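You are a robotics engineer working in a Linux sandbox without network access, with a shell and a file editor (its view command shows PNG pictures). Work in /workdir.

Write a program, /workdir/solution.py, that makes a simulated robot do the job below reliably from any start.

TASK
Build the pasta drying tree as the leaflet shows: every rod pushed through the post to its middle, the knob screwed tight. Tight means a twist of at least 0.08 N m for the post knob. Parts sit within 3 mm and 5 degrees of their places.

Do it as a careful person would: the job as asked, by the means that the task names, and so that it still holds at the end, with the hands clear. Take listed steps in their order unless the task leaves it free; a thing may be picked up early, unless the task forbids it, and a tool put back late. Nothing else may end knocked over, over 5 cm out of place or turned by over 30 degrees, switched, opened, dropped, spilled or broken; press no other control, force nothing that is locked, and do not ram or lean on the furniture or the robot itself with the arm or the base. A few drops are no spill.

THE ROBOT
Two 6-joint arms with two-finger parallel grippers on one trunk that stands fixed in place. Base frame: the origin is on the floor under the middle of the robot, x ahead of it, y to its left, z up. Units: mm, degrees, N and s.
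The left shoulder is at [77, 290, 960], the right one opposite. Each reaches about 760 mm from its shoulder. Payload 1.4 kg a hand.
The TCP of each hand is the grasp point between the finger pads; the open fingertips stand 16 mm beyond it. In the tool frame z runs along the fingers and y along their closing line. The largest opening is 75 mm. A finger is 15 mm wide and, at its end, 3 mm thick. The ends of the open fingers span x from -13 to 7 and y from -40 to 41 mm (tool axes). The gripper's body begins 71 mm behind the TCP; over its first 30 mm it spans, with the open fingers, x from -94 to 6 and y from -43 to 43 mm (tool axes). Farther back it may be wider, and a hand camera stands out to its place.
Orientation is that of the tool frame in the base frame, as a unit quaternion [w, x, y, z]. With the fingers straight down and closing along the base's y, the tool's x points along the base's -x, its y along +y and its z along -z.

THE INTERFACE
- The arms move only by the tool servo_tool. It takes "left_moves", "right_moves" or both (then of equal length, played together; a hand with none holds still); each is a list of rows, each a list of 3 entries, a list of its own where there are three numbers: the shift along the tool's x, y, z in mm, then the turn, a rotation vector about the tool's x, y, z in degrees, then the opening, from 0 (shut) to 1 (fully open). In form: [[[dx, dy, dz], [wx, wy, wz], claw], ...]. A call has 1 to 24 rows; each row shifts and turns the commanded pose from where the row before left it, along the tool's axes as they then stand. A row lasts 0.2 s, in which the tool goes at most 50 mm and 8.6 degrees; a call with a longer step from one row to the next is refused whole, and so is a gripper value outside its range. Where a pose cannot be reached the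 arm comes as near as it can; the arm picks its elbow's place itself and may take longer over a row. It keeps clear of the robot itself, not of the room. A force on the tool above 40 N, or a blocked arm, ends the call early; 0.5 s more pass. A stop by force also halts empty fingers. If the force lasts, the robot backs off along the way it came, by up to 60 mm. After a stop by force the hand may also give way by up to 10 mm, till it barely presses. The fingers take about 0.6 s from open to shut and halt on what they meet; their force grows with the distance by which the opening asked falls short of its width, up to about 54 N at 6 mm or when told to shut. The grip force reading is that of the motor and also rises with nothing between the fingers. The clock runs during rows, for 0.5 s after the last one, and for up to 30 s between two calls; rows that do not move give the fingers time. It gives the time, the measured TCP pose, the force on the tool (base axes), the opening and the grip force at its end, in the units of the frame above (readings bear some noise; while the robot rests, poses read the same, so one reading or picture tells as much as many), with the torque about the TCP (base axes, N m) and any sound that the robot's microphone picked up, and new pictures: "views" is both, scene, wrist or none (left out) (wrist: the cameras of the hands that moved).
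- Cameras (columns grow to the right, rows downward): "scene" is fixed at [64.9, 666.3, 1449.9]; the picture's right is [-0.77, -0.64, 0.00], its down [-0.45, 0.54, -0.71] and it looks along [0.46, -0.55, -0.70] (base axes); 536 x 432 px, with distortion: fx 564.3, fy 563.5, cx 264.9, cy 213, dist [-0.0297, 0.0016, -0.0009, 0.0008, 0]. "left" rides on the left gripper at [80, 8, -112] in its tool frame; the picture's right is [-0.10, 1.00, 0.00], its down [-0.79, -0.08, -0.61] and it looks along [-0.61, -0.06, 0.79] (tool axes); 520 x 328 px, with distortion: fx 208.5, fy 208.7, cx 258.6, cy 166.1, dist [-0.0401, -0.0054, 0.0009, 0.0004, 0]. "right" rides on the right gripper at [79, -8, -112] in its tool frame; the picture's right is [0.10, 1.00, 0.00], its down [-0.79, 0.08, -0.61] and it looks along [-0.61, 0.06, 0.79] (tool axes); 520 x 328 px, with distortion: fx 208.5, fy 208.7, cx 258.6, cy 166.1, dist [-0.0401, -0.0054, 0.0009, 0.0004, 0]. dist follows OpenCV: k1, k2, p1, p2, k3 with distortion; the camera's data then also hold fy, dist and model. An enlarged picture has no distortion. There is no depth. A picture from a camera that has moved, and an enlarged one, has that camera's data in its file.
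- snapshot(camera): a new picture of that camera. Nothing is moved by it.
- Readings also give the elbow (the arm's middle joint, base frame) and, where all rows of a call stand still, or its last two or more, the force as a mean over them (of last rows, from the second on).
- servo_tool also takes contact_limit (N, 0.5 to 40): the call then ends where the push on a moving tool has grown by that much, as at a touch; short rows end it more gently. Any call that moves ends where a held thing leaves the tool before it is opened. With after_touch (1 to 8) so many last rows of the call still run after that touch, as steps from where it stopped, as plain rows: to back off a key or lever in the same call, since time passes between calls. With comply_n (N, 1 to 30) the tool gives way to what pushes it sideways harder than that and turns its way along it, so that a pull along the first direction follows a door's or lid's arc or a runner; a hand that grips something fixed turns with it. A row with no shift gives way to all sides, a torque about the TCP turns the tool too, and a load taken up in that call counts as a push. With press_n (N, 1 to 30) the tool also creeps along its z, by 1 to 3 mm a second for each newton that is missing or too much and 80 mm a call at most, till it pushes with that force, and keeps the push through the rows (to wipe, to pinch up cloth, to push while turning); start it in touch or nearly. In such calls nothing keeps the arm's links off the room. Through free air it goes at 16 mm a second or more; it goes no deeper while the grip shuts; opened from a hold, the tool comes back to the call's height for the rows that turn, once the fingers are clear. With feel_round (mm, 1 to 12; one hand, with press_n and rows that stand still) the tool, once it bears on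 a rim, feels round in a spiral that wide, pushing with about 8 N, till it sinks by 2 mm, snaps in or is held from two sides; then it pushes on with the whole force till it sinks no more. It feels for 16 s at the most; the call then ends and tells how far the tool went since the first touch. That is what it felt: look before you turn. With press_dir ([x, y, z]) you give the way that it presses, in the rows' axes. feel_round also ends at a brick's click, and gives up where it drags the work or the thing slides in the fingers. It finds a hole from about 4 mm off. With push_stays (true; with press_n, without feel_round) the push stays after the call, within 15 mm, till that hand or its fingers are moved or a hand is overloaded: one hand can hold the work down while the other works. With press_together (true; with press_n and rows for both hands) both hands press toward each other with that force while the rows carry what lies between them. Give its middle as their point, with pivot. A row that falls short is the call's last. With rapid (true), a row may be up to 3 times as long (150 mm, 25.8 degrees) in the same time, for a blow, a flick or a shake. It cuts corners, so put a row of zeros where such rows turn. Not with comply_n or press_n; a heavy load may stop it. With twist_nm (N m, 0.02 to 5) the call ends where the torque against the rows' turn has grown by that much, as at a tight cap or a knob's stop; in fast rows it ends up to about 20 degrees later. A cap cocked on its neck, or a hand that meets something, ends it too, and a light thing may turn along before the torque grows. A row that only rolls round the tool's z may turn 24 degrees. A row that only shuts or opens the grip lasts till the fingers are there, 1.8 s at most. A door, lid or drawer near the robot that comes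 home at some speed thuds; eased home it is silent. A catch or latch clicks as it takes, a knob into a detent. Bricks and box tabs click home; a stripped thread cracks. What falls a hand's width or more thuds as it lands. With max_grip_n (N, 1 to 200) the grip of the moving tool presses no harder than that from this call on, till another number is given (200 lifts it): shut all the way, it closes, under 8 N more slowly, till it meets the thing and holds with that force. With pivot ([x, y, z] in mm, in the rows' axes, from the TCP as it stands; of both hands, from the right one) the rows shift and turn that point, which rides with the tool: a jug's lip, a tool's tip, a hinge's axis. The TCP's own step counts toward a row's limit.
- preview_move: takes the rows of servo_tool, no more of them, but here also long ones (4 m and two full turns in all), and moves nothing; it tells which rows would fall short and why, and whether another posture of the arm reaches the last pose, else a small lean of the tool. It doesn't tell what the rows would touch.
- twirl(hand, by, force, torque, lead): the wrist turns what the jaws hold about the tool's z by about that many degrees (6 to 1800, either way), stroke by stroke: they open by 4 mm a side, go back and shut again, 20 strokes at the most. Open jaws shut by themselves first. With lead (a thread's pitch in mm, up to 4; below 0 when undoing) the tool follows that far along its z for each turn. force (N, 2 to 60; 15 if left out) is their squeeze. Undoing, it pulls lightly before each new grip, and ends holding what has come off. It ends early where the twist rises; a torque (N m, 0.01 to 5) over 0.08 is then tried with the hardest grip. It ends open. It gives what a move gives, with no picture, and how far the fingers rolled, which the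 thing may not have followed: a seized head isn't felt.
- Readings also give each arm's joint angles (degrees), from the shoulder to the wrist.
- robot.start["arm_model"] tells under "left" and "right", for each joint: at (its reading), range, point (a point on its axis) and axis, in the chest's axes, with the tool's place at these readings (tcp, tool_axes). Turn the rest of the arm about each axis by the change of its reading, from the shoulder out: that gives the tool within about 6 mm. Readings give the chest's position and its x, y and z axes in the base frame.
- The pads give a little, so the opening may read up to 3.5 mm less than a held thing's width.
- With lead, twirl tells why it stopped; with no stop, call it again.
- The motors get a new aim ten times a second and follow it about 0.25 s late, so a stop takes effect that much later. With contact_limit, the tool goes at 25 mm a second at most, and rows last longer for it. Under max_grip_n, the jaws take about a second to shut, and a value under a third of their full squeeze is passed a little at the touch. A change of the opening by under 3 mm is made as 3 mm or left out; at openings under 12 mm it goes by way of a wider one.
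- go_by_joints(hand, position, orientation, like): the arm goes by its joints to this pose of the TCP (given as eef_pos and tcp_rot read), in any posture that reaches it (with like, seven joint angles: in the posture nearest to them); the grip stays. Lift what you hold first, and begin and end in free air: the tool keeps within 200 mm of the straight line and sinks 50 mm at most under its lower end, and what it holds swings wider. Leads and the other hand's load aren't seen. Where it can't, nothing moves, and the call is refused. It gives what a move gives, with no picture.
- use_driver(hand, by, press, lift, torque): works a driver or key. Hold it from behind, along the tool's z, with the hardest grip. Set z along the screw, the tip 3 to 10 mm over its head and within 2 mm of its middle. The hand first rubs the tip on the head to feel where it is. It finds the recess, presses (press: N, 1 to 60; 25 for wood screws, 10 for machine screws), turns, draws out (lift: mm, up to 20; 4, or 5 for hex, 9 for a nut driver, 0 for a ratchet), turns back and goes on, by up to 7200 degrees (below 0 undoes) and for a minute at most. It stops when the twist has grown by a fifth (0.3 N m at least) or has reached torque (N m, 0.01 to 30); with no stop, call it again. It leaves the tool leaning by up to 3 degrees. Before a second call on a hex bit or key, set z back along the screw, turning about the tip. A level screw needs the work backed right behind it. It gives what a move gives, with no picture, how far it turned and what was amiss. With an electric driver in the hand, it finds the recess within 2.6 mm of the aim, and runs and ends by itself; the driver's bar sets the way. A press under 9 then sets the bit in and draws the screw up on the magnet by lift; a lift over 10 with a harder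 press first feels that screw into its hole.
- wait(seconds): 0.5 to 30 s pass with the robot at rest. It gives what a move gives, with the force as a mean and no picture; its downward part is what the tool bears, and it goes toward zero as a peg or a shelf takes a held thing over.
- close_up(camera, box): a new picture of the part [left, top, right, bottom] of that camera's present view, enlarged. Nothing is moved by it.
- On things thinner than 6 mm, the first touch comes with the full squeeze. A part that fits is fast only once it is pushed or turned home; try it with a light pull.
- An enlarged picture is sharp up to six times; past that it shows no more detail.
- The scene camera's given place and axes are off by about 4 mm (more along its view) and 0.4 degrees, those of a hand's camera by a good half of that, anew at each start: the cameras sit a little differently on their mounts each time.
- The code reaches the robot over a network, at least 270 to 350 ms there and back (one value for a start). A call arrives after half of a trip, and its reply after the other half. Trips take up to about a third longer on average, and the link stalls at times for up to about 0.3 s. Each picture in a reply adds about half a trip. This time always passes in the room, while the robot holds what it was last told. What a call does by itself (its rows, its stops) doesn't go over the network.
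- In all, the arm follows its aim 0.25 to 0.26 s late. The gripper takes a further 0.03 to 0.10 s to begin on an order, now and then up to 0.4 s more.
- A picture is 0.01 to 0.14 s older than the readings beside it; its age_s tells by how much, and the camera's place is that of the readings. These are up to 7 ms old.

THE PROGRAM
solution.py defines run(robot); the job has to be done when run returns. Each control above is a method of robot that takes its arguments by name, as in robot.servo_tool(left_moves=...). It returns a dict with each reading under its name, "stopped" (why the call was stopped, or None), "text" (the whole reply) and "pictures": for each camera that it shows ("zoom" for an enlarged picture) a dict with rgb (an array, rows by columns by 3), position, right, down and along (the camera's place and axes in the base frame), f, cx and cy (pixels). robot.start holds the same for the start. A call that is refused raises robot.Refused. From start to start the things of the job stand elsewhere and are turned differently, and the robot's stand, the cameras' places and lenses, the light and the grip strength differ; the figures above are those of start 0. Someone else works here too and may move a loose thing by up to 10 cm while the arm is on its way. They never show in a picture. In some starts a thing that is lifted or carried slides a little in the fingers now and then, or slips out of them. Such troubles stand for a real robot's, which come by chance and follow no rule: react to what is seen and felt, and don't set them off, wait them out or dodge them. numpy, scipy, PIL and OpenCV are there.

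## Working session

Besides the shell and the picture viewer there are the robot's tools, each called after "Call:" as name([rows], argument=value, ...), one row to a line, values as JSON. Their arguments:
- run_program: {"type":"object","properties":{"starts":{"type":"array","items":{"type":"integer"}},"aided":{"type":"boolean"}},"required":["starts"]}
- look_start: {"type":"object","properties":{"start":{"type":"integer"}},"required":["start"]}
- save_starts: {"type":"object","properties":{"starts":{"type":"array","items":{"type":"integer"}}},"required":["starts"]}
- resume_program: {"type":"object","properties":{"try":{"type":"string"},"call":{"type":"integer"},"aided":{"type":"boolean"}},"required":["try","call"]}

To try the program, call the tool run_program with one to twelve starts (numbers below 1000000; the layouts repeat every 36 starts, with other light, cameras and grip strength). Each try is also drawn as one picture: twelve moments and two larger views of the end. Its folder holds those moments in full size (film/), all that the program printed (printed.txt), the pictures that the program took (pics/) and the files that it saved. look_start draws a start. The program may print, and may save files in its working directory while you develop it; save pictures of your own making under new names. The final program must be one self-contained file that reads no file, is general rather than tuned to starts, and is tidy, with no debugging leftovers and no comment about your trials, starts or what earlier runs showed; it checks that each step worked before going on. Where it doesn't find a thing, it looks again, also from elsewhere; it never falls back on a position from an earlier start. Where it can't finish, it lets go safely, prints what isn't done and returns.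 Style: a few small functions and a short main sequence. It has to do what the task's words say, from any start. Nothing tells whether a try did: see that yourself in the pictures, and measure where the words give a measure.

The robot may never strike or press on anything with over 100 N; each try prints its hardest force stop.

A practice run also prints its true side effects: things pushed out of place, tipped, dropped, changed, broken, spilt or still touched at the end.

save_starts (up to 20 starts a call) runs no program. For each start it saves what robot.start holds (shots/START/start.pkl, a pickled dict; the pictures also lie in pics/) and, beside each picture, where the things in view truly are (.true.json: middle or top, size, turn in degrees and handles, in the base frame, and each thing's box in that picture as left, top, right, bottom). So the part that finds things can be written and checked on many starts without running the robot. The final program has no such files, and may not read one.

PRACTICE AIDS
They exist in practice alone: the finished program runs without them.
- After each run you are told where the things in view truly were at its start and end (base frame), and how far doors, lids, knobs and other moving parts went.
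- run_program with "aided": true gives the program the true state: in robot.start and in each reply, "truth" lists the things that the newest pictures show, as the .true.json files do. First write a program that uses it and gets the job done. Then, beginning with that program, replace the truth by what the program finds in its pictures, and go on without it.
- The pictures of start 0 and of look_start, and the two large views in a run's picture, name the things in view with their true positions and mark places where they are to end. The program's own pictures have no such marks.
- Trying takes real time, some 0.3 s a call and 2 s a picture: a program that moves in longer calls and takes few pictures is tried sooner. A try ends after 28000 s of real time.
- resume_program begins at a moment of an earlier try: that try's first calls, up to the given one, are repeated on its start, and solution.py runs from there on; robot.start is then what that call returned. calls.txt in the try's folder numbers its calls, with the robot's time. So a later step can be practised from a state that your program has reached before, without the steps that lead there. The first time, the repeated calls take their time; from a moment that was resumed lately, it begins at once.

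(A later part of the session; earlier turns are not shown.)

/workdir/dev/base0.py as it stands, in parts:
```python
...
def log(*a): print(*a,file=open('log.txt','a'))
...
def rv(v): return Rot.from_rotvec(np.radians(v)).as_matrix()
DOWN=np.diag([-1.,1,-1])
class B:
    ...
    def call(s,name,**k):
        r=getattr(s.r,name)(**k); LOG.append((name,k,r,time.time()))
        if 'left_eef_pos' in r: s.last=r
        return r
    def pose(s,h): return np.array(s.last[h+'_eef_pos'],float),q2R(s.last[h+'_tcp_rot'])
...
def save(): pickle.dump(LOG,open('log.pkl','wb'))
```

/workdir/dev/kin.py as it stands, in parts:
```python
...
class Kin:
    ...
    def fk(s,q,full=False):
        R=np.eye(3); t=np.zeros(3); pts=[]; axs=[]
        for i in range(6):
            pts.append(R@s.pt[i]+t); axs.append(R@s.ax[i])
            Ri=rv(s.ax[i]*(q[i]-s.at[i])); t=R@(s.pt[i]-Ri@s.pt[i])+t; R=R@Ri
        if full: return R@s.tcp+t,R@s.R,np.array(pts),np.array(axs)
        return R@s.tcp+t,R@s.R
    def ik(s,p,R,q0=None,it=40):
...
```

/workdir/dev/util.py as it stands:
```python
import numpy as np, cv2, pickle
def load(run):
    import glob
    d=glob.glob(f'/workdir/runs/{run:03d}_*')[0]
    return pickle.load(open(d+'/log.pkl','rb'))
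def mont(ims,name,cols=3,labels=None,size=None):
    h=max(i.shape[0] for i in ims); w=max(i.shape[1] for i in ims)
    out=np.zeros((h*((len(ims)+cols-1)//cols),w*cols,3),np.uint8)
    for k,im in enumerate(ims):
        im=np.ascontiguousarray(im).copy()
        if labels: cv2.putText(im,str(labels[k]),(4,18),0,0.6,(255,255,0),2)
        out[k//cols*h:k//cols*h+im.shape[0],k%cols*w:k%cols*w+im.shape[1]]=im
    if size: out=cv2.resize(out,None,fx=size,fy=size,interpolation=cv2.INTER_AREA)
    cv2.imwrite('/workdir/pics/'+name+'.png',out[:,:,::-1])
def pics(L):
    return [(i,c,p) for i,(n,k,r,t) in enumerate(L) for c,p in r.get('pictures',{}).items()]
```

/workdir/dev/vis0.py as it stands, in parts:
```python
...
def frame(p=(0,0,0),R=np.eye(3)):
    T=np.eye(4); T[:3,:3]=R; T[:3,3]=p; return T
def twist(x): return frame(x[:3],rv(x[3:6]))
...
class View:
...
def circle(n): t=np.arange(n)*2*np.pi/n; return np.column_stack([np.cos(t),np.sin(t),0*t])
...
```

```bash
cd /workdir/dev; cat > g4.py <<'E'
from util import *; from vis0 import *; import kin
from scipy.optimize import least_squares
np.set_printoptions(precision=2,suppress=True,linewidth=170)
L=load(5); C=pickle.load(open('cal5.pkl','rb')); st=L[0][2]
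def logT(T): return np.r_[T[:3,3],Rot.from_matrix(T[:3,:3]).as_rotvec(degrees=True)]
for h in('left','right'):
    K=kin.Kin(st,h); D=[]
    for i,c,q,x,Tr,Tt,info in C:
        if c!=h: continue
        v=View(L[i][2]['pictures'][h]); D.append((i,q,v.T,v.T@twist(x),Tr))
    def grav(q):
        p,R,pts,axs=K.fk(q,True); coms=[(pts[1]+pts[2])/2,(pts[2]+pts[3])/2,pts[4],p-R[:,2]*100-R[:,0]*40]; ms=[1.2,1.0,.5,.9]; last=[1,2,3,5]
        return np.array([sum(m*9.81e-3*np.cross(c-pts[j],[0,0,-1])@axs[j] for c,m,l in zip(coms,ms,last) if l>=j) for j in range(6)])
    for name,use in(('off',[0]),('off+cam',[0,1]),('off+cam+grav',[0,1,2]),('+gain',[0,1,2,3]),('+base',[0,1,2,4]),('all',[0,1,2,3,4])):
        def res(x,full=False):
            X=np.zeros((5,6)); X[use]=x.reshape(-1,6); out=[]
            for i,q,Tc,Tct,Tr in D:
                dq=X[0]+X[2]*grav(q)+X[3]*(q-K.at)/100
                T=twist(X[4]*[1,1,1,.2,.2,.2])@frame(*K.fk(q+dq))@inv(frame(*K.fk(q)))@Tc@twist(X[1]*[1,1,1,.1,.1,.1])
                out.append(logT(inv(T@frame([0,0,200]))@Tct@frame([0,0,200])))
            out=np.array(out)
            return out if full else np.r_[(out*[1,1,1,4,4,4]).ravel(),x*.1]
        s=least_squares(res,np.zeros(6*len(use)),loss='soft_l1'); r=res(s.x,True)
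        print(h,name,'rms',r.std(0),'x',s.x)
E
python3 g4.py
```

```text
left off rms [1.06 1.11 1.4  0.3  0.27 0.2 ] x [ 0.4   0.11 -0.03  0.23  0.39 -3.98]
left off+cam rms [1.17 0.99 1.38 0.25 0.23 0.23] x [ 0.6   0.23  0.15 -0.11  0.62 -3.85  1.53  1.15 -1.35  1.33 -1.88 -2.02]
left off+cam+grav rms [1.21 0.85 1.38 0.23 0.2  0.21] x [ 0.62 -0.07 -0.79  0.12  0.66 -3.83  1.4  -0.03  0.21  1.4  -2.14 -2.17 -0.    0.02  0.13  0.38  0.15 11.5 ]
left +gain rms [1.01 0.61 1.14 0.22 0.19 0.24] x [ 0.53 -1.84 -0.51  0.42  0.76 -3.83  1.35  0.02  0.96 -0.46 -2.33 -2.25  0.    0.27  0.05  0.43 -5.34  3.72 -1.28 -2.61  0.49  0.44 -5.6  -0.19]
left +base rms [0.93 0.54 1.14 0.14 0.21 0.15] x [-1.24 -1.1   1.14 -0.02  0.23 -4.2   1.47 -0.12  0.89  1.03 -2.67 -2.11 -0.    0.09 -0.03  0.51  1.38  8.37  6.79  0.73 -1.97  1.12 -3.1  -6.44]
left all rms [0.93 0.51 1.06 0.14 0.19 0.13] x [-1.04 -1.88  1.14  0.11  0.28 -4.23  1.45  0.38  0.72  0.52 -2.75 -2.29  0.    0.23 -0.09  0.5  -1.    1.06 -0.61 -1.93  0.04  0.1  -2.2  -0.22  5.8   1.33 -2.6   1.19
 -2.78 -5.33]
right off rms [1.9  1.46 1.61 0.33 0.31 0.22] x [-0.66  0.33  0.53 -1.36 -2.58 -1.76]
right off+cam rms [1.52 1.06 0.98 0.29 0.29 0.2 ] x [-0.84 -0.13  0.63 -0.86 -2.44 -1.89  2.59 -1.34  2.82 -0.94  3.03  1.63]
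right off+cam+grav rms [1.54 1.07 0.92 0.23 0.29 0.16] x [-0.85 -0.67  0.29 -0.8  -2.44 -1.91  2.7  -2.45  4.27 -0.83  2.73  1.48  0.    0.03  0.05  0.39  0.92  5.95]
right +gain rms [1.52 1.02 0.92 0.22 0.28 0.16] x [-0.9  -0.81  1.79 -0.92 -2.45 -1.91  2.66 -2.09  4.25 -1.59  2.57  1.35 -0.    0.06 -0.23  1.46 -1.86  4.72 -0.36 -0.25  0.11  1.59 -2.51 -0.01]
right +base rms [1.19 0.77 0.96 0.19 0.22 0.13] x [-2.45 -0.46  1.23 -0.68 -3.03 -1.9   2.37 -2.5   4.97 -1.32  2.48  1.2   0.    0.06 -0.09  0.42  1.51  2.5   9.72 -4.84 -3.04 -1.32 -4.8   6.97]
right all rms [1.17 0.73 0.92 0.18 0.21 0.13] x [-2.41  1.15  1.2  -0.94 -3.02 -1.92  2.37 -3.    5.54 -1.94  2.6   1.27  0.   -0.14 -0.1   1.45 -0.32  0.33 -0.44  2.55  0.36  1.71 -1.82 -0.01  8.78 -5.05 -0.66 -1.31
 -4.75  6.34]
```

```bash
cd /workdir/dev; cat > g5.py <<'E'
exec(open('g4.py').read().split("    for name,use")[0]+'''
    def prevq(i):
        qi=np.array(L[i][2][h+'_joint angles'])[kin.J]; j=i-1; s=np.zeros(6)
        while j>=0 and (s==0).any():
            if h+'_joint angles' in L[j][2]:
                d=qi-np.array(L[j][2][h+'_joint angles'])[kin.J]; s=np.where((s==0)&(np.abs(d)>1),np.sign(d),s)
            j-=1
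        return s
    S={d[0]:prevq(d[0]) for d in D}
    for name,use in(('dir',[0,1,3]),('gsign',[0,1,4]),('grav+dir',[0,1,2,3]),('all',[0,1,2,3,4])):
        def res(x,full=False):
            X=np.zeros((5,6)); X[use]=x.reshape(-1,6); out=[]
            for i,q,Tc,Tct,Tr in D:
                dq=X[0]+X[2]*grav(q)+X[3]*S[i]+X[4]*np.tanh(grav(q)/.05)
                T=frame(*K.fk(q+dq))@inv(frame(*K.fk(q)))@Tc@twist(X[1]*[1,1,1,.1,.1,.1])
                out.append(logT(inv(T@frame([0,0,200]))@Tct@frame([0,0,200])))
            out=np.array(out)
            return out if full else np.r_[(out*[1,1,1,4,4,4]).ravel(),x*.1]
        s=least_squares(res,np.zeros(6*len(use)),loss='soft_l1'); r=res(s.x,True)
        print(h,name,'rms',r.std(0),'x',s.x)
''')
E
python3 g5.py
```

```text
left dir rms [0.69 0.79 1.27 0.23 0.2  0.18] x [ 0.62  0.13  0.19 -0.03  0.63 -3.75  1.72  1.41 -0.74  1.13 -2.03 -1.6  -0.17  0.02  0.02 -0.06  0.04 -0.11]
left gsign rms [1.14 0.94 1.37 0.26 0.22 0.2 ] x [ 0.6   0.12  0.08 -0.54  0.61 -3.84  1.55  1.17 -1.39  1.16 -1.85 -1.9   0.    0.12  0.08  0.43 -0.07  0.79]
left grav+dir rms [0.68 0.72 1.23 0.2  0.19 0.18] x [ 0.63 -0.26 -1.3   0.18  0.73 -3.74  1.46  0.53  0.48  1.44 -2.65 -2.11 -0.    0.03  0.26  0.21  1.07  1.79 -0.18 -0.    0.03 -0.02  0.07 -0.09]
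left all rms [0.6  0.7  1.22 0.19 0.2  0.18] x [ 0.64 -0.12 -0.65 -0.09  0.73 -3.72  1.51  0.45  0.56  0.97 -2.7  -2.03 -0.    0.03  0.25  0.21  2.81 -0.02 -0.17  0.    0.03 -0.03  0.06 -0.09  0.   -0.12 -0.65  0.31
 -0.26  0.22]
right dir rms [1.35 1.05 1.01 0.25 0.28 0.22] x [-0.79 -0.26  0.71 -0.81 -2.46 -1.85  2.39 -1.27  3.53 -1.38  2.85  1.31 -0.09  0.01 -0.03 -0.05 -0.1  -0.  ]
right gsign rms [1.51 1.11 0.96 0.27 0.3  0.17] x [-0.84 -0.09  0.3  -0.59 -2.41 -1.88  2.58 -1.6   3.2  -1.29  2.97  1.53 -0.   -0.09  0.3  -0.18  0.13  0.35]
right grav+dir rms [1.38 1.05 0.92 0.22 0.29 0.18] x [-0.81 -0.73  0.55 -0.84 -2.46 -1.87  2.54 -2.16  4.62 -1.15  2.6   1.24  0.    0.03  0.02  0.43  0.66  6.44 -0.08  0.   -0.03 -0.01 -0.08  0.03]
right all rms [1.39 1.08 0.9  0.22 0.29 0.17] x [-0.81 -0.36  0.27 -0.36 -2.46 -1.86  2.52 -2.21  4.59 -1.2   2.58  1.11  0.    0.04  0.02  0.42  0.15  0.25 -0.08  0.   -0.03 -0.01 -0.06  0.04  0.   -0.36  0.27 -0.47
  0.11  0.48]
```

```bash
cd /workdir; cat dev/base0.py dev/kin.py > solution.py; cat >> solution.py <<'E'
def run(robot):
    b=B(robot); K={h:Kin(robot.start,h) for h in('left','right')}; q={h:K[h].ik(*b.pose(h))[0] for h in K}; OUT=[]
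    def goq(Q,tag,n=None,still=0):
        n=n or max(1,int(np.ceil(max(np.abs(Q[h]-q[h]).max() for h in Q)/4))); kw={}
        for h in Q:
            rows=[]
            for i in range(n): rows+=b.rows(h,*K[h].fk(q[h]+(Q[h]-q[h])*(i+1)/n),50,8.5)
            kw[h+'_moves']=rows+[[[0,0,0],[0,0,0],1]]*still; q[h]=Q[h].copy()
        r=b.call('servo_tool',**kw)
        OUT.append((tag,{h:(q[h].copy(),K[h].ik(*b.pose(h),q[h])[0],np.array(r[h+'_joint angles'])[J],r[h+'_wrist_force'],r[h+'_moment']) for h in Q}))
    try:
        for q0 in ([5,25,85,35,90,10.],[-5,45,60,30,70,-60.]):
            q0=np.array(q0); goq({h:q0 for h in K},'go')
            for sg in (np.ones(6),np.array([1,1,-1,1,-1,1.])):
                x=0
                for d in [3]+[.3]*2+[-.3]*9+[.15]*14+[-3,0,3,0]+[-1,1,-1,-2.8]:
                    x+=d; goq({h:q0+sg*x for h in K},(x,sg),still=1)
    finally: save(); pickle.dump(OUT,open('out.pkl','wb'))
E
```

```text
(no output)
```

Call:
run_program(starts=[0,3], aided=true)

```text
start 0: the program ran to its end; ended at 188 s after 138 calls; force stops 0; side effects: none; picture: runs/006_start0/film.png
truly, at the start (base frame, mm): lower foot middle [411.0, 28.0, 764.0], turned 4.0 degrees; cross foot middle [450.0, 241.0, 764.0], turned 10.0 degrees; drilled post middle [622.0, 46.0, 774.0], turned -138.0 degrees; drying rod middle [488.0, 398.0, 765.0], turned -1.0 degrees; drying rod middle [487.0, 358.0, 765.0], turned -1.0 degrees; drying rod middle [487.0, 318.0, 765.0], turned -1.0 degrees; drying rod middle [482.0, -152.0, 765.0], turned -1.0 degrees; drying rod middle [481.0, -192.0, 765.0], turned -1.0 degrees; drying rod middle [481.0, -232.0, 765.0], turned -1.0 degrees; drying rod middle [480.0, -272.0, 765.0], turned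 -1.0 degrees; drying rod middle [480.0, -312.0, 765.0], turned -1.0 degrees; post knob middle [397.0, -80.0, 771.0], turned 164.0 degrees; dowel board middle [484.0, 43.0, 757.0], turned -91.0 degrees
truly, at the end (base frame, mm): lower foot middle [411.0, 28.0, 764.0], turned 4.0 degrees; cross foot middle [450.0, 241.0, 764.0], turned 10.0 degrees; drilled post middle [622.0, 46.0, 774.0], turned -138.0 degrees; drying rod middle [488.0, 398.0, 765.0], turned -1.0 degrees; drying rod middle [487.0, 358.0, 765.0], turned -1.0 degrees; drying rod middle [487.0, 318.0, 765.0], turned -1.0 degrees; drying rod middle [482.0, -152.0, 765.0], turned -1.0 degrees; drying rod middle [481.0, -192.0, 765.0], turned -1.0 degrees; drying rod middle [481.0, -232.0, 765.0], turned -1.0 degrees; drying rod middle [480.0, -272.0, 765.0], turned -1.0 degrees; drying rod middle [480.0, -312.0, 765.0], turned -1.0 degrees; post knob middle [397.0, -80.0, 771.0], turned 164.0 degrees; drying tree leaflet middle [810.0, 208.0, 873.0], turned -86.0 degrees; yoghurt leaflet middle [1051.0, 244.0, 873.0], turned -90.0 degrees; dowel board middle [484.0, 43.0, 757.0], turned -91.0 degrees; carton leaflet middle [1051.0, -192.0, 873.0], turned -90.0 degrees

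start 3: the program ran to its end; ended at 183 s after 138 calls; force stops 0; side effects: none; picture: runs/006_start3/film.png
truly, at the start (base frame, mm): lower foot middle [467.0, 57.0, 764.0], turned 47.0 degrees; cross foot middle [491.0, 278.0, 764.0], turned 0.0 degrees; drilled post middle [659.0, 78.0, 774.0], turned -137.0 degrees; drying rod middle [522.0, 428.0, 765.0], turned 0.0 degrees; drying rod middle [522.0, 388.0, 765.0], turned 0.0 degrees; drying rod middle [521.0, 348.0, 765.0], turned 0.0 degrees; drying rod middle [521.0, -122.0, 765.0], turned 0.0 degrees; drying rod middle [521.0, -162.0, 765.0], turned 0.0 degrees; drying rod middle [521.0, -202.0, 765.0], turned 0.0 degrees; drying rod middle [521.0, -242.0, 765.0], turned 0.0 degrees; drying rod middle [520.0, -282.0, 765.0], turned 0.0 degrees; post knob middle [550.0, -81.0, 771.0], turned 53.0 degrees; dowel board middle [521.0, 73.0, 757.0], turned -90.0 degrees
truly, at the end (base frame, mm): lower foot middle [467.0, 57.0, 764.0], turned 47.0 degrees; cross foot middle [491.0, 278.0, 764.0], turned 0.0 degrees; drilled post middle [659.0, 78.0, 774.0], turned -137.0 degrees; drying rod middle [522.0, 428.0, 765.0], turned 0.0 degrees; drying rod middle [522.0, 388.0, 765.0], turned 0.0 degrees; drying rod middle [521.0, 348.0, 765.0], turned 0.0 degrees; drying rod middle [521.0, -122.0, 765.0], turned 0.0 degrees; drying rod middle [521.0, -162.0, 765.0], turned 0.0 degrees; drying rod middle [521.0, -202.0, 765.0], turned 0.0 degrees; drying rod middle [521.0, -242.0, 765.0], turned 0.0 degrees; drying rod middle [520.0, -282.0, 765.0], turned 0.0 degrees; post knob middle [550.0, -81.0, 771.0], turned 53.0 degrees; drying tree leaflet middle [867.0, 253.0, 873.0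], turned -89.0 degrees; dowel board middle [521.0, 73.0, 757.0], turned -90.0 degrees; yoghurt leaflet middle [1101.0, 294.0, 873.0], turned -90.0 degrees
```

```bash
cd /workdir/dev; ls ../runs; python3 -c "import matplotlib; print(matplotlib.__version__)"; cat > plot.py <<'E'
import numpy as np, cv2
def plot(series,w=390,h=260,title='',yl=None,lines=True):
    im=np.full((h,w,3),255,np.uint8); X=np.concatenate([s[0] for s in series]); Y=np.concatenate([s[1] for s in series])
    x0,x1=X.min(),X.max()+1e-9; y0,y1=yl or (Y.min(),Y.max()+1e-9)
    f=lambda x,y:(int(35+(x-x0)/(x1-x0)*(w-45)),int(h-15-(y-y0)/(y1-y0)*(h-35)))
    for y in np.linspace(y0,y1,5): cv2.line(im,f(x0,y),f(x1,y),(210,210,210)); cv2.putText(im,'%.2g'%y,(0,f(x0,y)[1]+3),0,.35,(0,0,0))
    cv2.putText(im,'%s  x %.3g..%.3g'%(title,x0,x1),(40,12),0,.45,(0,0,0))
    for (x,y),c in zip(series,[(220,0,0),(0,150,0),(0,0,220),(200,120,0),(160,0,160),(0,160,160)]*3):
        p=[f(a,b) for a,b in zip(x,y)]
        for a in p: cv2.circle(im,a,2,c,-1)
        if lines:
            for a,b in zip(p,p[1:]): cv2.line(im,a,b,c,1,cv2.LINE_AA)
    return im
E
cat > f1.py <<'E'
from util import *; from plot import *; import kin,glob
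np.set_printoptions(precision=2,suppress=True,linewidth=170)
ims=[]
for run in (6,7):
    O=pickle.load(open(glob.glob(f'../runs/{run:03d}_*')[0]+'/out.pkl','rb')); st=load(run)[0][2]
    for h in('left','right'):
        K=kin.Kin(st,h); qc,qm,qr,F,M=[np.array([o[1][h][k] for o in O]) for k in range(5)]
        tau=[]
        for q,f,m in zip(qm,F,M):
            p,R,pts,axs=K.fk(q,True); tau.append(np.cross(axs,p-pts)@f/1000+axs@m)
        tau=np.array(tau); e=qc-qm
        print(run,h,'K Nm/deg',np.array([np.polyfit(e[:,j],tau[:,j],1)[0] for j in range(6)]),'off',np.array([np.polyfit(e[:,j],tau[:,j],1)[1] for j in range(6)]),'ik-read',(qm-qr).std(0))
        if h=='left' or run==6:
            for j in range(6): ims.append(plot([(np.arange(len(e)),e[:,j])],520,170,f'{run} {h} j{j+1}',(-1.2,1.2)))
mont([ims[k*6+j] for j in range(6) for k in range(3)],'a',3)
E
python3 f1.py
```

```text
002_start1
003_start0
004_start0
005_start0
006_start0
006_start3
6 left K Nm/deg [-0.3  -0.05 -0.88  0.35  0.03 -0.02] off [ 0.01  0.09 -0.18  0.03  0.01  0.  ] ik-read [0.04 0.05 0.1  0.1  0.06 0.05]
6 right K Nm/deg [-0.98 -0.04 -0.78  0.21 -0.06 -0.11] off [ 0.04  0.12 -0.05  0.08 -0.01  0.01] ik-read [0.04 0.06 0.1  0.1  0.07 0.05]Traceback (most recent call last):
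  File "<string>", line 1, in <module>
    import matplotlib; print(matplotlib.__version__)
    ^^^^^^^^^^^^^^^^^
ModuleNotFoundError: No module named 'matplotlib'
Traceback (most recent call last):
  File "/workdir/dev/f1.py", line 5, in <module>
    O=pickle.load(open(glob.glob(f'../runs/{run:03d}_*')[0]+'/out.pkl','rb')); st=load(run)[0][2]
                       ~~~~~~~~~~~~~~~~~~~~~~~~~~~~~~~~~^^^
IndexError: list index out of range
```

View /workdir/pics/a.png

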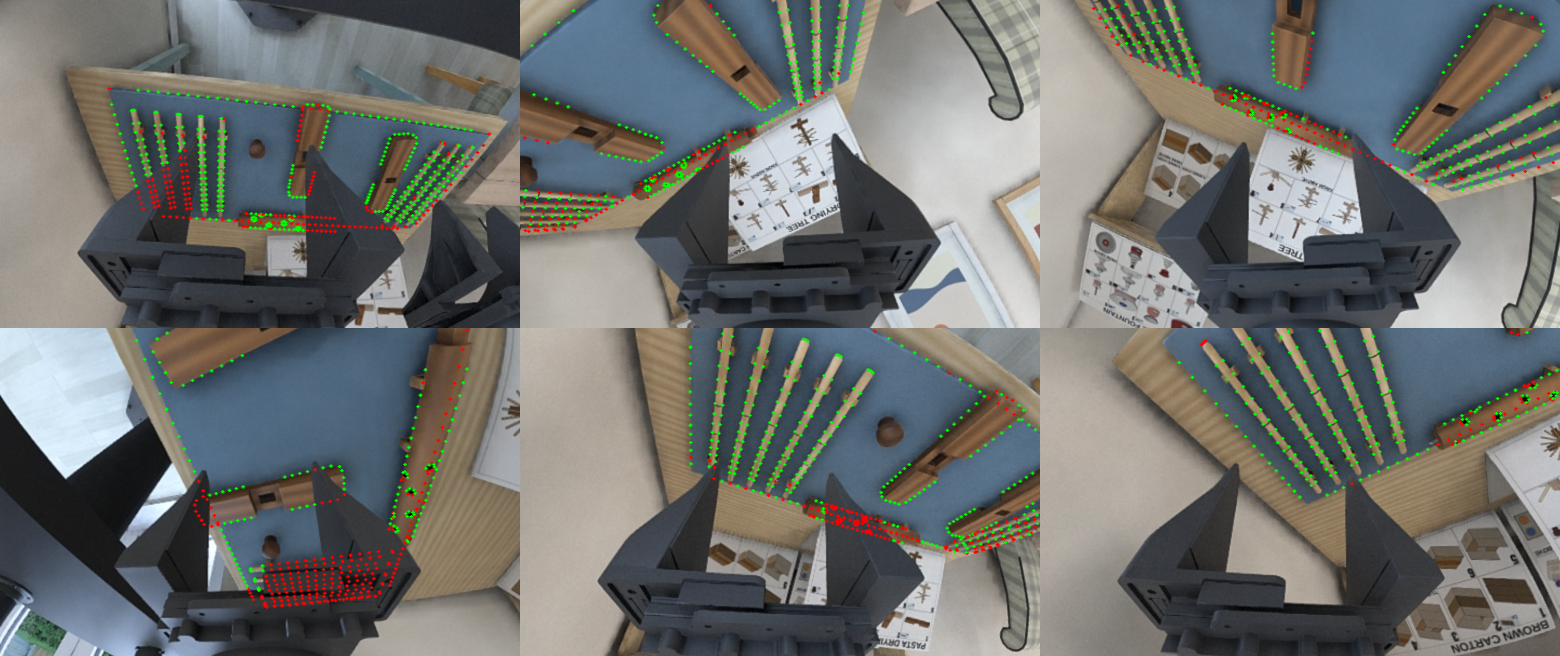

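```bash
cd /workdir/dev; cat >> util.py <<'E'
import glob
def rdir(run,start=None): return sorted(glob.glob(f'/workdir/runs/{run:03d}_*'+('' if start is None else f'start{start}')))[0]
def load(run,start=None): return pickle.load(open(rdir(run,start)+'/log.pkl','rb'))
E
sed -i "s/for run in (6,7):/for run in (0,3):/; s/glob.glob(f'..\/runs\/{run:03d}_\*')\[0\]/rdir(6,run)/; s/load(run)/load(6,run)/; s/or run==6/or run==0/" f1.py; python3 f1.py
```

```text
0 left K Nm/deg [-0.3  -0.05 -0.88  0.35  0.03 -0.02] off [ 0.01  0.09 -0.18  0.03  0.01  0.  ] ik-read [0.04 0.05 0.1  0.1  0.06 0.05]
0 right K Nm/deg [-0.98 -0.04 -0.78  0.21 -0.06 -0.11] off [ 0.04  0.12 -0.05  0.08 -0.01  0.01] ik-read [0.04 0.06 0.1  0.1  0.07 0.05]
3 left K Nm/deg [-0.38 -0.08 -0.91  0.21 -0.03 -0.05] off [ 0.    0.09 -0.2   0.03  0.01  0.  ] ik-read [0.04 0.06 0.1  0.1  0.07 0.06]
3 right K Nm/deg [-1.34 -0.33 -0.99 -0.08 -0.16 -0.16] off [ 0.09 -0.1  -0.09  0.08 -0.01 -0.  ] ik-read [0.04 0.07 0.13 0.12 0.06 0.06]
```

View /workdir/pics/a.png

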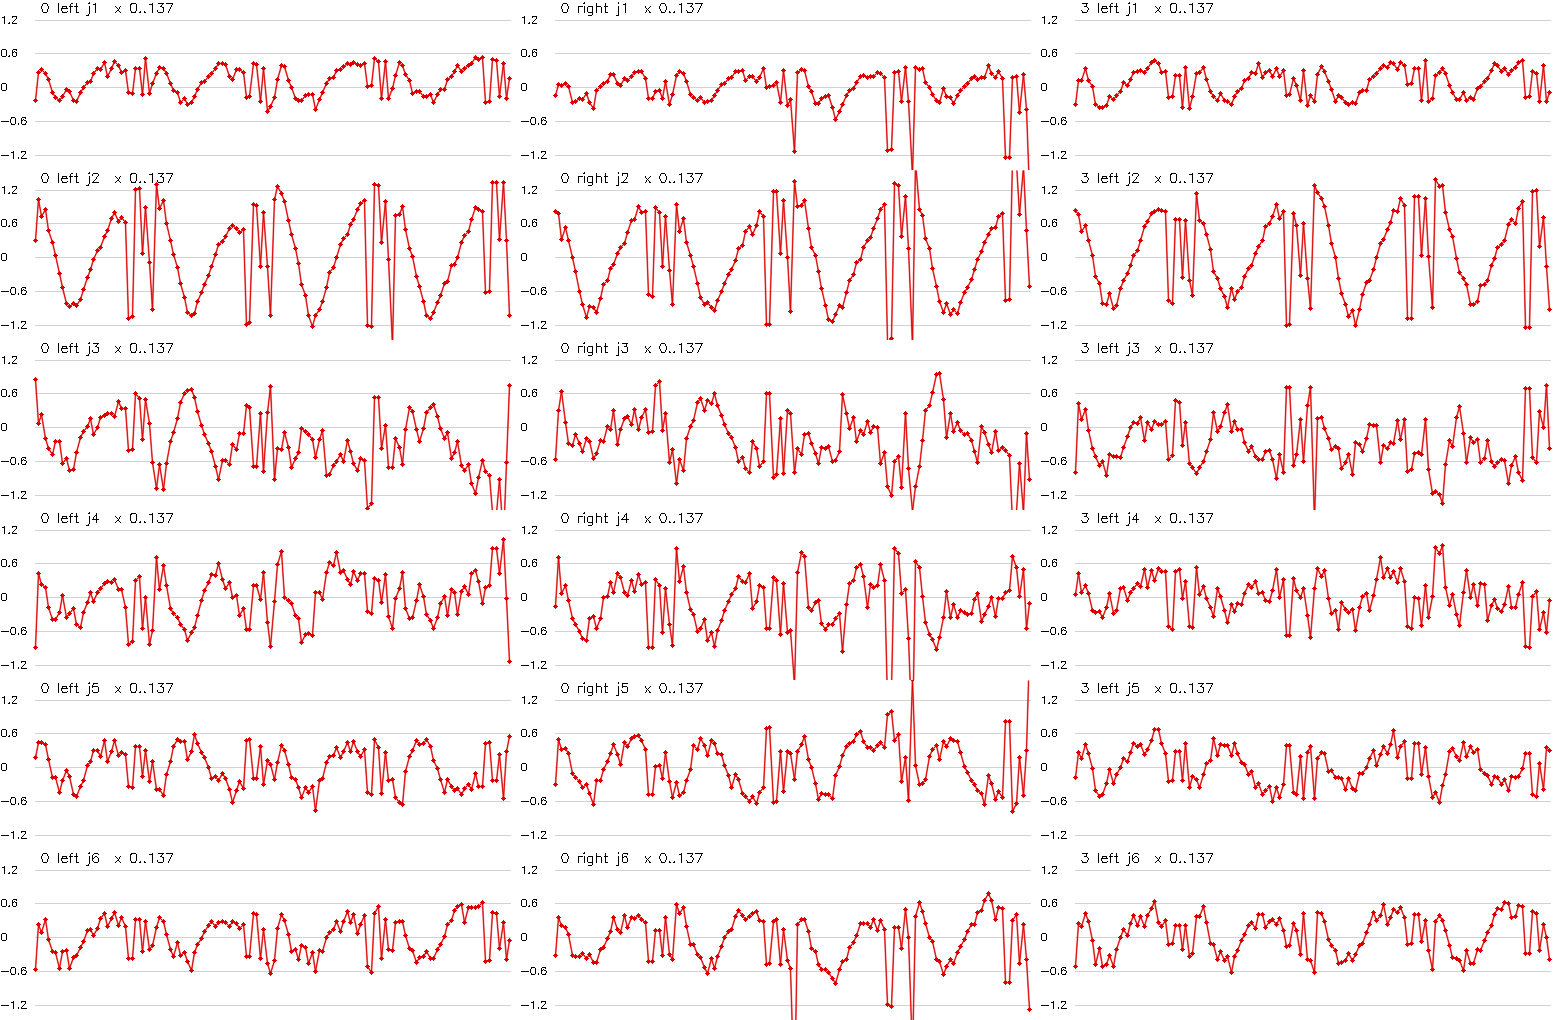

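```bash
cd /workdir/dev; cat > f2.py <<'E'
from util import *; from plot import *; import kin
np.set_printoptions(precision=2,suppress=True,linewidth=190)
O=pickle.load(open(rdir(6,0)+'/out.pkl','rb')); L=load(6,0); st=L[0][2]
h='left'; K=kin.Kin(st,h); qc,qm,qr,F,M=[np.array([o[1][h][k] for o in O]) for k in range(5)]
for i in range(1,35):
    p,R,pts,axs=K.fk(qm[i],True); tau=np.cross(axs,p-pts)@F[i]/1000+axs@M[i]
    print('%.2f'%O[i][0][0],'dq',(qr[i]-qr[i-1]).round(1),'e',qc[i]-qr[i],'tau',tau, round(L[i+1][2]['t']-L[i][2]['t'],1))
print(L[5][2]['text'])
E
python3 f2.py
```

```text
3.00 dq [2.6 2.3 3.7 1.7 2.7 2.3] e [0.2 1.1 0.1 0.4 0.4 0.2] tau [-0.02 -0.2   0.1   0.18  0.02 -0.07] 1.5
3.30 dq [0.2 0.6 0.1 0.5 0.3 0.5] e [0.3 0.8 0.3 0.2 0.4 0. ] tau [-0.39 -0.92 -1.11 -0.55  0.15 -0.03] 1.3
3.60 dq [0.4 0.2 0.8 0.3 0.4 0. ] e [ 0.2  0.9 -0.2  0.2  0.3  0.3] tau [-0.16  0.23  0.85  0.65  0.04 -0.06] 1.2
3.30 dq [-0.2  0.   0.   0.  -0.1  0. ] e [ 0.1  0.6 -0.5 -0.1  0.1  0. ] tau [ 0.03  0.16  0.66  0.52 -0.01  0.  ] 1.3
3.00 dq [-0.1  0.  -0.3  0.   0.   0. ] e [-0.1  0.3 -0.5 -0.4 -0.2 -0.3] tau [ 0.11  0.73  1.21  0.71 -0.06  0.02] 1.3
2.70 dq [-0.2  0.  -0.6 -0.2 -0.2 -0.3] e [-0.2  0.  -0.2 -0.5 -0.3 -0.3] tau [ 0.24  0.49  0.51  0.23 -0.1   0.05] 1.4
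2.40 dq [-0.3  0.  -0.2 -0.5 -0.1 -0.1] e [-0.2 -0.3 -0.3 -0.3 -0.5 -0.5] tau [ 0.25  0.58  0.72  0.36 -0.09  0.02] 1.4
2.10 dq [-0.3 -0.1 -0.1 -0.5 -0.5 -0.5] e [-0.2 -0.5 -0.5 -0.1 -0.3 -0.3] tau [ 0.63 -0.23 -0.37 -0.17 -0.22  0.12] 1.3
1.80 dq [-0.5  0.  -0.3  0.  -0.5 -0.4] e [ 0.  -0.8 -0.5 -0.4 -0.1 -0.2] tau [-0.02  0.37  0.17 -0.01  0.01  0.04] 1.2
1.50 dq [-0.2 -0.2 -0.2 -0.2 -0.2  0. ] e [-0.1 -0.9 -0.6 -0.5 -0.2 -0.5] tau [0.06 0.53 0.29 0.01 0.04 0.03] 1.3
1.20 dq [-0.2 -0.3 -0.3 -0.5 -0.1 -0.5] e [-0.2 -0.9 -0.6 -0.3 -0.4 -0.3] tau [ 0.2   0.06  0.01 -0.01 -0.05  0.04] 1.3
0.90 dq [-0.2 -0.4 -0.4 -0.1 -0.2 -0.2] e [-0.3 -0.8 -0.5 -0.5 -0.5 -0.4] tau [-0.02  0.28 -0.25 -0.35  0.04  0.06] 1.2
1.05 dq [ 0.   0.  -0.1  0.1  0.   0. ] e [-0.15 -0.65 -0.25 -0.45 -0.35 -0.25] tau [ 0.25  0.59  0.54  0.2  -0.07  0.02] 1.4
1.20 dq [ 0.   0.   0.  -0.1  0.1  0. ] e [ 0.  -0.5 -0.1 -0.2 -0.3 -0.1] tau [-0.12  0.06 -0.24 -0.24  0.06 -0.  ] 1.3
1.35 dq [ 0.1  0.   0.   0.1 -0.1  0. ] e [ 0.05 -0.35  0.05 -0.15 -0.05  0.05] tau [-0.23  0.42  0.55  0.32  0.07 -0.03] 1.2
1.50 dq [ 0.1  0.   0.  -0.1  0.   0. ] e [ 0.1 -0.2  0.2  0.1  0.1  0.2] tau [-0.05  0.33 -0.11 -0.27  0.05  0.01] 1.4
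1.65 dq [0.  0.  0.4 0.4 0.  0.3] e [ 0.25 -0.05 -0.05 -0.15  0.25  0.05] tau [-0.01 -0.08 -0.46 -0.34  0.01  0.06] 1.2
1.80 dq [0.  0.  0.  0.  0.1 0. ] e [0.4 0.1 0.1 0.  0.3 0.2] tau [ 0.36 -0.16 -0.26 -0.16 -0.14  0.03] 1.3
1.95 dq [0.2 0.  0.1 0.  0.2 0. ] e [0.35 0.25 0.15 0.15 0.25 0.35] tau [ 0.16 -0.29 -0.67 -0.46 -0.04 -0.01] 1.3
2.10 dq [0.1 0.  0.  0.1 0.  0. ] e [0.4 0.4 0.3 0.2 0.4 0.5] tau [-0.21 -0.36 -0.29 -0.09  0.05 -0.03] 1.3
2.25 dq [0.3 0.  0.2 0.1 0.4 0.5] e [0.25 0.55 0.25 0.25 0.15 0.15] tau [-0.55 -0.52 -0.59 -0.28  0.18 -0.05] 1.2
2.40 dq [0.  0.  0.  0.3 0.  0. ] e [0.4 0.7 0.4 0.1 0.3 0.3] tau [-0.17 -0.45 -0.49 -0.21  0.06 -0.02] 1.2
2.55 dq [0.1 0.1 0.3 0.  0.  0. ] e [0.45 0.75 0.25 0.25 0.45 0.45] tau [ 0.   -0.28 -0.21 -0.06  0.   -0.05] 1.4
2.70 dq [0.2 0.2 0.  0.1 0.4 0.4] e [0.4 0.7 0.4 0.3 0.2 0.2] tau [-0.32 -0.13 -0.1  -0.02  0.12 -0.08] 1.4
2.85 dq [0.3 0.1 0.2 0.3 0.1 0. ] e [0.25 0.75 0.35 0.15 0.25 0.35] tau [-0.32  0.03 -0.1  -0.1   0.09 -0.05] 1.3
3.00 dq [0.1 0.2 0.2 0.4 0.2 0.2] e [ 0.3  0.7  0.3 -0.1  0.2  0.3] tau [-0.33 -0.41 -0.77 -0.48  0.13  0.  ] 1.3
-0.00 dq [-2.6 -1.3 -2.2 -2.4 -2.4 -2.3] e [-0.1 -1.  -0.5 -0.7 -0.4 -0.4] tau [ 0.35  0.63  0.01 -0.3  -0.08  0.06] 1.4
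-0.00 dq [ 0.  -0.1  0.   0.   0.   0. ] e [-0.1 -0.9 -0.5 -0.7 -0.4 -0.4] tau [ 0.4   0.99  0.73  0.21 -0.12  0.06] 1.3
3.00 dq [2.6 0.9 1.9 2.  2.2 2.3] e [0.3 1.2 0.6 0.3 0.4 0.3] tau [-0.11 -0.47 -0.52 -0.27  0.02 -0.02] 1.5
3.00 dq [0. 0. 0. 0. 0. 0.] e [0.3 1.2 0.6 0.3 0.4 0.3] tau [-0.01 -0.45 -0.42 -0.15  0.01 -0.02] 1.4
2.00 dq [-0.5  0.1 -0.1 -0.2 -0.4 -0.4] e [-0.2  0.1 -0.3 -0.5 -0.2 -0.3] tau [ 0.32  0.33  0.63  0.44 -0.09  0.01] 1.3
3.00 dq [0.3 0.2 0.3 0.4 0.5 0.4] e [0.5 0.9 0.4 0.1 0.3 0.3] tau [-0.28 -0.05 -0.31 -0.28  0.05  0.04] 1.3
2.00 dq [-0.4  0.  -0.7  0.  -0.5 -0.5] e [-0.1 -0.1  0.1 -0.9 -0.2 -0.2] tau [ 0.33  0.61  0.87  0.49 -0.11  0.02] 1.3
-0.80 dq [-2.9 -2.  -2.1 -3.1 -3.  -2.8] e [-0.  -0.9 -0.6 -0.6  0.  -0.2] tau [ 0.06  1.07  0.78  0.21 -0.01  0.03] 1.4
t: 8.7
left_eef_pos: [507.5, 234.8, 902.0]
left_tcp_rot: [0.218, -0.05, 0.975, -0.014]
left_wrist_force: [-2.2, 0.2, -0.1]
left_moment: [0.0, -0.01, 0.02]
left_width: 74.9
left_grip_force: 0.0
left_joint angles: [8.2, 27.7, 0.0, 88.8, 38.4, 93.2, 13.3]
left_elbow: [201.0, 279.8, 1194.2]
right_eef_pos: [508.1, -233.6, 901.2]
right_tcp_rot: [0.218, 0.048, 0.975, 0.015]
right_wrist_force: [-2.2, 0.1, -0.8]
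right_moment: [-0.01, 0.02, 0.01]
right_width: 74.9
right_grip_force: 0.0
right_joint angles: [8.3, 28.0, 0.0, 88.5, 38.4, 93.1, 13.3]
right_elbow: [202.1, -278.8, 1193.1]
left joints allow a turn about the tool's z of: [130.0, -100.0]
right joints allow a turn about the tool's z of: [100.0, -130.0]
chest position: [-0.0, -0.1, 960.2]
chest axes: [[1.0, 0.0, 0.0], [0.0, 1.0, 0.0], [0.0, 0.0, 1.0]]
```

```bash
cd /workdir; cat dev/base0.py dev/kin.py > solution.py; cat >> solution.py <<'E'
def run(robot):
    b=B(robot); K={h:Kin(robot.start,h) for h in('left','right')}; q={h:K[h].ik(*b.pose(h))[0] for h in K}; OUT=[]
    def ori(az,pitch,roll=0): return rv([0,0,az])@rv([0,pitch-90,0])@DOWN@rv([0,0,roll])
    def path(h,Qs,tag,still=1,g=0,**k):
        rows=[]
        for Q,n in Qs:
            n=n or max(1,int(np.ceil(np.abs(Q-q[h]).max()/4)))
            for i in range(n): rows+=b.rows(h,*K[h].fk(q[h]+(Q-q[h])*(i+1)/n),50,8.5,grip=g)
            q[h]=Q.copy()
        r=b.call('servo_tool',**{h+'_moves':rows+[[[0,0,0],[0,0,0],g]]*still},**k)
        OUT.append((tag,q[h].copy(),K[h].ik(*b.pose(h),q[h])[0],np.array(r[h+'_joint angles'])[J],r[h+'_wrist_force'],r[h+'_moment'],r[h+'_eef_pos'],r['stopped']))
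    h='left'; rng=np.random.default_rng(0)
    try:
        q0=np.array([15,25,85,35,90,10.]); path(h,[(q0,0)],'go',views='wrist')
        back=np.array([1.5,-3,2.5,2,2,2])
        for name,n,sc in(('n1',1,1),('n3',3,1),('n8',8,1),('half3',3,.7)):
            for k in range(8):
                t=q0+rng.uniform(-.3,.3,6); path(h,[(t+back*sc,1),(t+back*sc,1),(t,n)],name)
        for k in range(8):
            t=q0+rng.uniform(-.3,.3,6); a=np.array([.35,1,.6,.45,.45,.45])
            path(h,[(t+a*s,1) for s in(2.2,2.2,-1.9,-1.9,1.6,1.6,-1.3,-1.3,1,1,-.7,-.7,0)],'dither')
        for p,R in(([400,140],ori(0,90)),([440,130],ori(-20,60)),([440,130],ori(40,60,60))):
            path(h,[(K[h].ik(np.r_[p,830],R,q[h])[0],0)],'go')
            for z in (780,770,764,760,756,752,748,744,752,760,780,830):
                path(h,[(K[h].ik(np.r_[p,z],R,q[h])[0],2 if z not in(780,830) else 4)],('press',z),still=4)
    finally: save(); pickle.dump(OUT,open('out.pkl','wb'))
E
cat > dev/f3.py <<'E'
from util import *; import kin
np.set_printoptions(precision=2,suppress=True,linewidth=190)
O=pickle.load(open(rdir(7)+'/out.pkl','rb')); L=load(7); K=kin.Kin(L[0][2],'left')
for name in('n1','n3','n8','half3','dither'):
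    o=[x for x in O if x[0]==name]; e=np.array([x[1]-x[3] for x in o]); pe=np.array([K.fk(x[1])[0]-x[6] for x in o])
    print(name,e.mean(0),e.std(0),'tcp sd',pe.std(0))
for tag,qc,qm,qr,F,M,p,s in O:
    if tag[0]=='press':
        pp,R,pts,axs=K.fk(qr,True); tau=np.cross(axs,pp-pts)@F/1000+axs@M
        print(tag[1],p,F,'e',qc-qr,'tau',tau,s or '')
E
```

```text
(no output)
```

Call:
run_program(starts=[0], aided=true)

```text
start 0: the program ran to its end; ended at 195 s after 80 calls; force stops 0; side effects: none; picture: runs/007_start0/film.png
truly, at the start (base frame, mm): lower foot middle [411.0, 28.0, 764.0], turned 4.0 degrees; cross foot middle [450.0, 241.0, 764.0], turned 10.0 degrees; drilled post middle [622.0, 46.0, 774.0], turned -138.0 degrees; drying rod middle [488.0, 398.0, 765.0], turned -1.0 degrees; drying rod middle [487.0, 358.0, 765.0], turned -1.0 degrees; drying rod middle [487.0, 318.0, 765.0], turned -1.0 degrees; drying rod middle [482.0, -152.0, 765.0], turned -1.0 degrees; drying rod middle [481.0, -192.0, 765.0], turned -1.0 degrees; drying rod middle [481.0, -232.0, 765.0], turned -1.0 degrees; drying rod middle [480.0, -272.0, 765.0], turned -1.0 degrees; drying rod middle [480.0, -312.0, 765.0], turned -1.0 degrees; post knob middle [397.0, -80.0, 771.0], turned 164.0 degrees; dowel board middle [484.0, 43.0, 757.0], turned -91.0 degrees
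truly, at the end (base frame, mm): lower foot middle [412.0, 28.0, 764.0], turned 4.0 degrees; cross foot middle [450.0, 241.0, 764.0], turned 10.0 degrees; drilled post middle [622.0, 46.0, 774.0], turned -138.0 degrees; drying rod middle [488.0, 398.0, 765.0], turned -1.0 degrees; drying rod middle [487.0, 358.0, 765.0], turned -1.0 degrees; drying rod middle [487.0, 318.0, 765.0], turned -1.0 degrees; drying rod middle [482.0, -152.0, 765.0], turned -1.0 degrees; drying rod middle [481.0, -192.0, 765.0], turned -1.0 degrees; drying rod middle [481.0, -232.0, 765.0], turned -1.0 degrees; drying rod middle [480.0, -272.0, 765.0], turned -1.0 degrees; drying rod middle [480.0, -312.0, 765.0], turned -1.0 degrees; post knob middle [397.0, -80.0, 771.0], turned 164.0 degrees; dowel board middle [484.0, 43.0, 757.0], turned -91.0 degrees; drying tree leaflet middle [810.0, 208.0, 873.0], turned -86.0 degrees
```

```bash
cd /workdir/dev; python3 f3.py
```

```text
n1 [-0.34  1.   -0.8  -0.32 -0.35 -0.4 ] [0.11 0.2  0.37 0.31 0.15 0.18] tcp sd [0.81 0.85 0.62]
n3 [-0.22  0.67 -0.41 -0.58 -0.37 -0.35] [0.12 0.1  0.11 0.11 0.16 0.12] tcp sd [0.54 0.72 1.01]
n8 [-0.24  0.75 -0.52 -0.66 -0.41 -0.48] [0.04 0.16 0.22 0.21 0.08 0.11] tcp sd [0.61 0.4  0.53]
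half3 [-0.26  0.86 -0.45 -0.61 -0.4  -0.5 ] [0.05 0.12 0.13 0.22 0.08 0.14] tcp sd [0.82 0.56 0.8 ]
dither [-0.   -0.27  0.26 -0.21  0.01 -0.01] [0.09 0.27 0.33 0.15 0.06 0.09] tcp sd [1.24 0.77 1.22]
780 [403.9, 140.1, 788.5] [1.0, 0.0, 1.4] e [ 0.22  1.    0.63 -0.83 -0.    0.11] tau [-0.12 -0.65 -0.58 -0.16  0.02 -0.04] 
770 [403.2, 140.1, 777.2] [-0.6, -0.8, 0.6] e [ 0.22  0.89  0.4  -0.68 -0.    0.11] tau [ 0.37 -0.16 -0.    0.09 -0.17  0.04] 
764 [403.9, 139.8, 771.4] [0.8, -0.1, 1.1] e [ 0.22  0.82  0.65 -0.77 -0.    0.11] tau [-0.09 -0.5  -0.45 -0.11  0.    0.  ] 
760 [404.1, 139.7, 767.9] [0.8, 0.3, 2.3] e [ 0.12  0.83  0.69 -0.92 -0.    0.11] tau [-0.21 -0.89 -0.57 -0.    0.04 -0.03] 
756 [404.2, 139.7, 767.7] [1.4, 0.2, 4.5] e [ 0.22  1.34  0.83 -1.46 -0.    0.11] tau [-0.3  -1.82 -1.21 -0.09  0.01  0.  ] 
752 [404.2, 139.6, 767.4] [1.1, 1.1, 7.0] e [ 0.12  1.76  0.95 -2.1  -0.    0.11] tau [-0.57 -2.53 -1.33  0.23  0.08 -0.03] 
748 [404.2, 139.3, 767.2] [0.9, 1.0, 8.8] e [ 0.12  2.28  1.05 -2.63 -0.    0.11] tau [-0.54 -3.21 -1.65  0.26  0.08  0.01] 
744 [404.2, 139.3, 766.9] [-1.7, 1.2, 9.6] e [ 0.12  2.81  1.14 -3.25 -0.    0.11] tau [-0.14 -3.03 -0.86  0.88 -0.07 -0.05] 
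752 [404.2, 139.2, 767.4] [0.0, 1.9, 7.5] e [ 0.12  1.76  0.94 -2.1  -0.    0.01] tau [-0.64 -2.48 -0.94  0.54  0.14 -0.09] 
760 [403.9, 139.5, 767.8] [1.7, 0.4, 3.4] e [ 0.12  0.83  0.69 -0.92 -0.    0.11] tau [-0.38 -1.47 -1.1  -0.19  0.11 -0.05] 
780 [398.1, 142.1, 773.8] [1.8, -0.5, -1.0] e [ 0.12 -0.9  -0.08  0.28 -0.    0.11] tau [-0.11 -0.05 -0.58 -0.54  0.05  0.01] 
830 [397.3, 142.7, 822.3] [-0.2, 0.6, -0.7] e [ 0.22 -1.2  -0.13  0.03 -0.01  0.11] tau [-0.17  0.28  0.25  0.04  0.11 -0.03] 
780 [443.4, 129.1, 787.2] [0.3, 0.4, 2.3] e [ 0.2   0.81  0.64 -0.86  0.09 -0.52] tau [-0.21 -0.9  -0.62 -0.18  0.1  -0.02] 
770 [443.9, 129.0, 777.0] [0.8, 0.6, 1.4] e [ 0.2   0.81  0.62 -0.85  0.09 -0.52] tau [-0.37 -0.64 -0.56 -0.22  0.12 -0.02] 
764 [443.6, 128.6, 770.8] [-0.6, -0.3, 0.7] e [ 0.2   0.8   0.72 -0.93  0.09 -0.52] tau [ 0.23 -0.17  0.02  0.07 -0.12  0.03] 
760 [444.2, 128.8, 770.2] [-0.9, 1.5, 3.4] e [ 0.2   1.26  0.73 -1.4   0.09 -0.52] tau [-0.42 -1.05 -0.24  0.08  0.17 -0.05] 
756 [444.3, 128.9, 769.8] [-2.3, 1.2, 7.3] e [ 0.2   1.94  0.83 -2.08  0.09 -0.42] tau [-0.09 -2.33 -0.72  0.08  0.04  0.01] 
752 [444.4, 128.5, 769.4] [-4.2, 2.1, 9.2] e [ 0.1   2.52  0.92 -2.65  0.09 -0.42] tau [-0.13 -2.69 -0.33  0.4   0.06  0.02] 
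748 [444.7, 128.3, 769.1] [-4.5, 2.8, 12.7] e [ 0.1   3.11  0.99 -3.21 -0.01 -0.42] tau [-0.33 -4.05 -1.06  0.17  0.16 -0.03] 
744 [445.6, 127.9, 768.8] [-4.5, 2.3, 13.9] e [ 0.1   3.71  0.95 -3.67 -0.01 -0.32] tau [-0.12 -4.51 -1.4   0.07  0.06 -0.  ] 
752 [445.8, 128.0, 769.3] [-5.2, 1.2, 11.6] e [ 0.1   2.42  0.81 -2.15 -0.01 -0.32] tau [ 0.4  -3.57 -0.74  0.3  -0.14  0.06] 
760 [445.8, 128.4, 770.0] [-1.0, 1.0, 4.2] e [ 0.1   1.16  0.73 -0.71 -0.01 -0.32] tau [-0.23 -1.4  -0.51 -0.02  0.07  0.01] 
780 [438.3, 131.2, 774.1] [0.9, 0.4, -1.1] e [ 0.1  -0.89  0.02  0.05 -0.01 -0.32] tau [-0.3   0.26 -0.04 -0.12  0.1  -0.02] 
830 [436.5, 132.4, 823.2] [-0.2, 1.2, -1.2] e [ 0.1  -0.65 -0.36 -0.12 -0.01 -0.32] tau [-0.46  0.52  0.55  0.21  0.14  0.01] 
780 [441.8, 128.4, 787.7] [-0.3, 0.3, 0.3] e [ 0.07  1.02  0.3  -0.73  0.43  0.15] tau [-0.03 -0.    0.13  0.14  0.01 -0.06] 
770 [441.9, 128.1, 777.3] [-0.2, 0.6, 1.5] e [ 0.07  0.88  0.56 -0.93  0.43  0.06] tau [-0.18 -0.44 -0.07  0.18  0.14 -0.08] 
764 [441.8, 128.0, 771.5] [1.1, 0.4, 1.0] e [ 0.07  0.94  0.45 -0.88  0.43  0.06] tau [-0.29 -0.5  -0.44 -0.13  0.21 -0.1 ] 
760 [442.2, 127.9, 767.8] [-0.5, 0.3, 0.2] e [ 0.07  0.97  0.55 -0.91  0.43  0.06] tau [ 0.02  0.1   0.24  0.2   0.01 -0.08] 
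756 [442.1, 127.6, 766.5] [-0.7, -0.3, 3.5] e [ 0.07  1.3   0.64 -1.43  0.43  0.06] tau [ 0.25 -1.22 -0.48  0.19  0.12 -0.08] 
752 [442.1, 127.8, 766.3] [-0.1, -0.4, 5.4] e [-0.03  1.84  0.61 -1.95  0.33  0.06] tau [ 0.15 -2.05 -1.04  0.09  0.28 -0.11] 
748 [442.2, 128.7, 766.0] [-1.4, 0.0, 5.9] e [-0.03  2.28  0.68 -2.46  0.03  0.06] tau [ 0.23 -1.98 -0.63  0.41  0.28 -0.14] 
744 [442.4, 129.2, 765.7] [-2.4, -1.0, 8.4] e [-0.13  2.63  0.73 -2.96 -0.57  0.06] tau [ 0.75 -2.89 -1.01  0.5   0.3  -0.12] 
752 [442.7, 129.3, 766.2] [-1.1, 0.0, 5.1] e [-0.13  1.64  0.61 -1.85 -0.57  0.06] tau [ 0.15 -1.74 -0.6   0.32  0.29 -0.09] 
760 [442.7, 129.0, 766.8] [-0.1, -0.9, 2.8] e [-0.13  0.67  0.44 -0.71 -0.57  0.06] tau [ 0.34 -1.11 -0.64 -0.    0.1  -0.04] 
780 [438.1, 132.4, 774.6] [1.2, -1.5, -0.6] e [-0.03 -0.77 -0.12  0.08 -0.57  0.15] tau [ 0.4  -0.14 -0.59 -0.46 -0.09  0.04] 
830 [437.1, 133.7, 823.1] [-0.2, 1.0, -0.5] e [-0.03 -0.88 -0.34  0.02 -0.57  0.16] tau [-0.36  0.27  0.33  0.14  0.12 -0.  ] 
```

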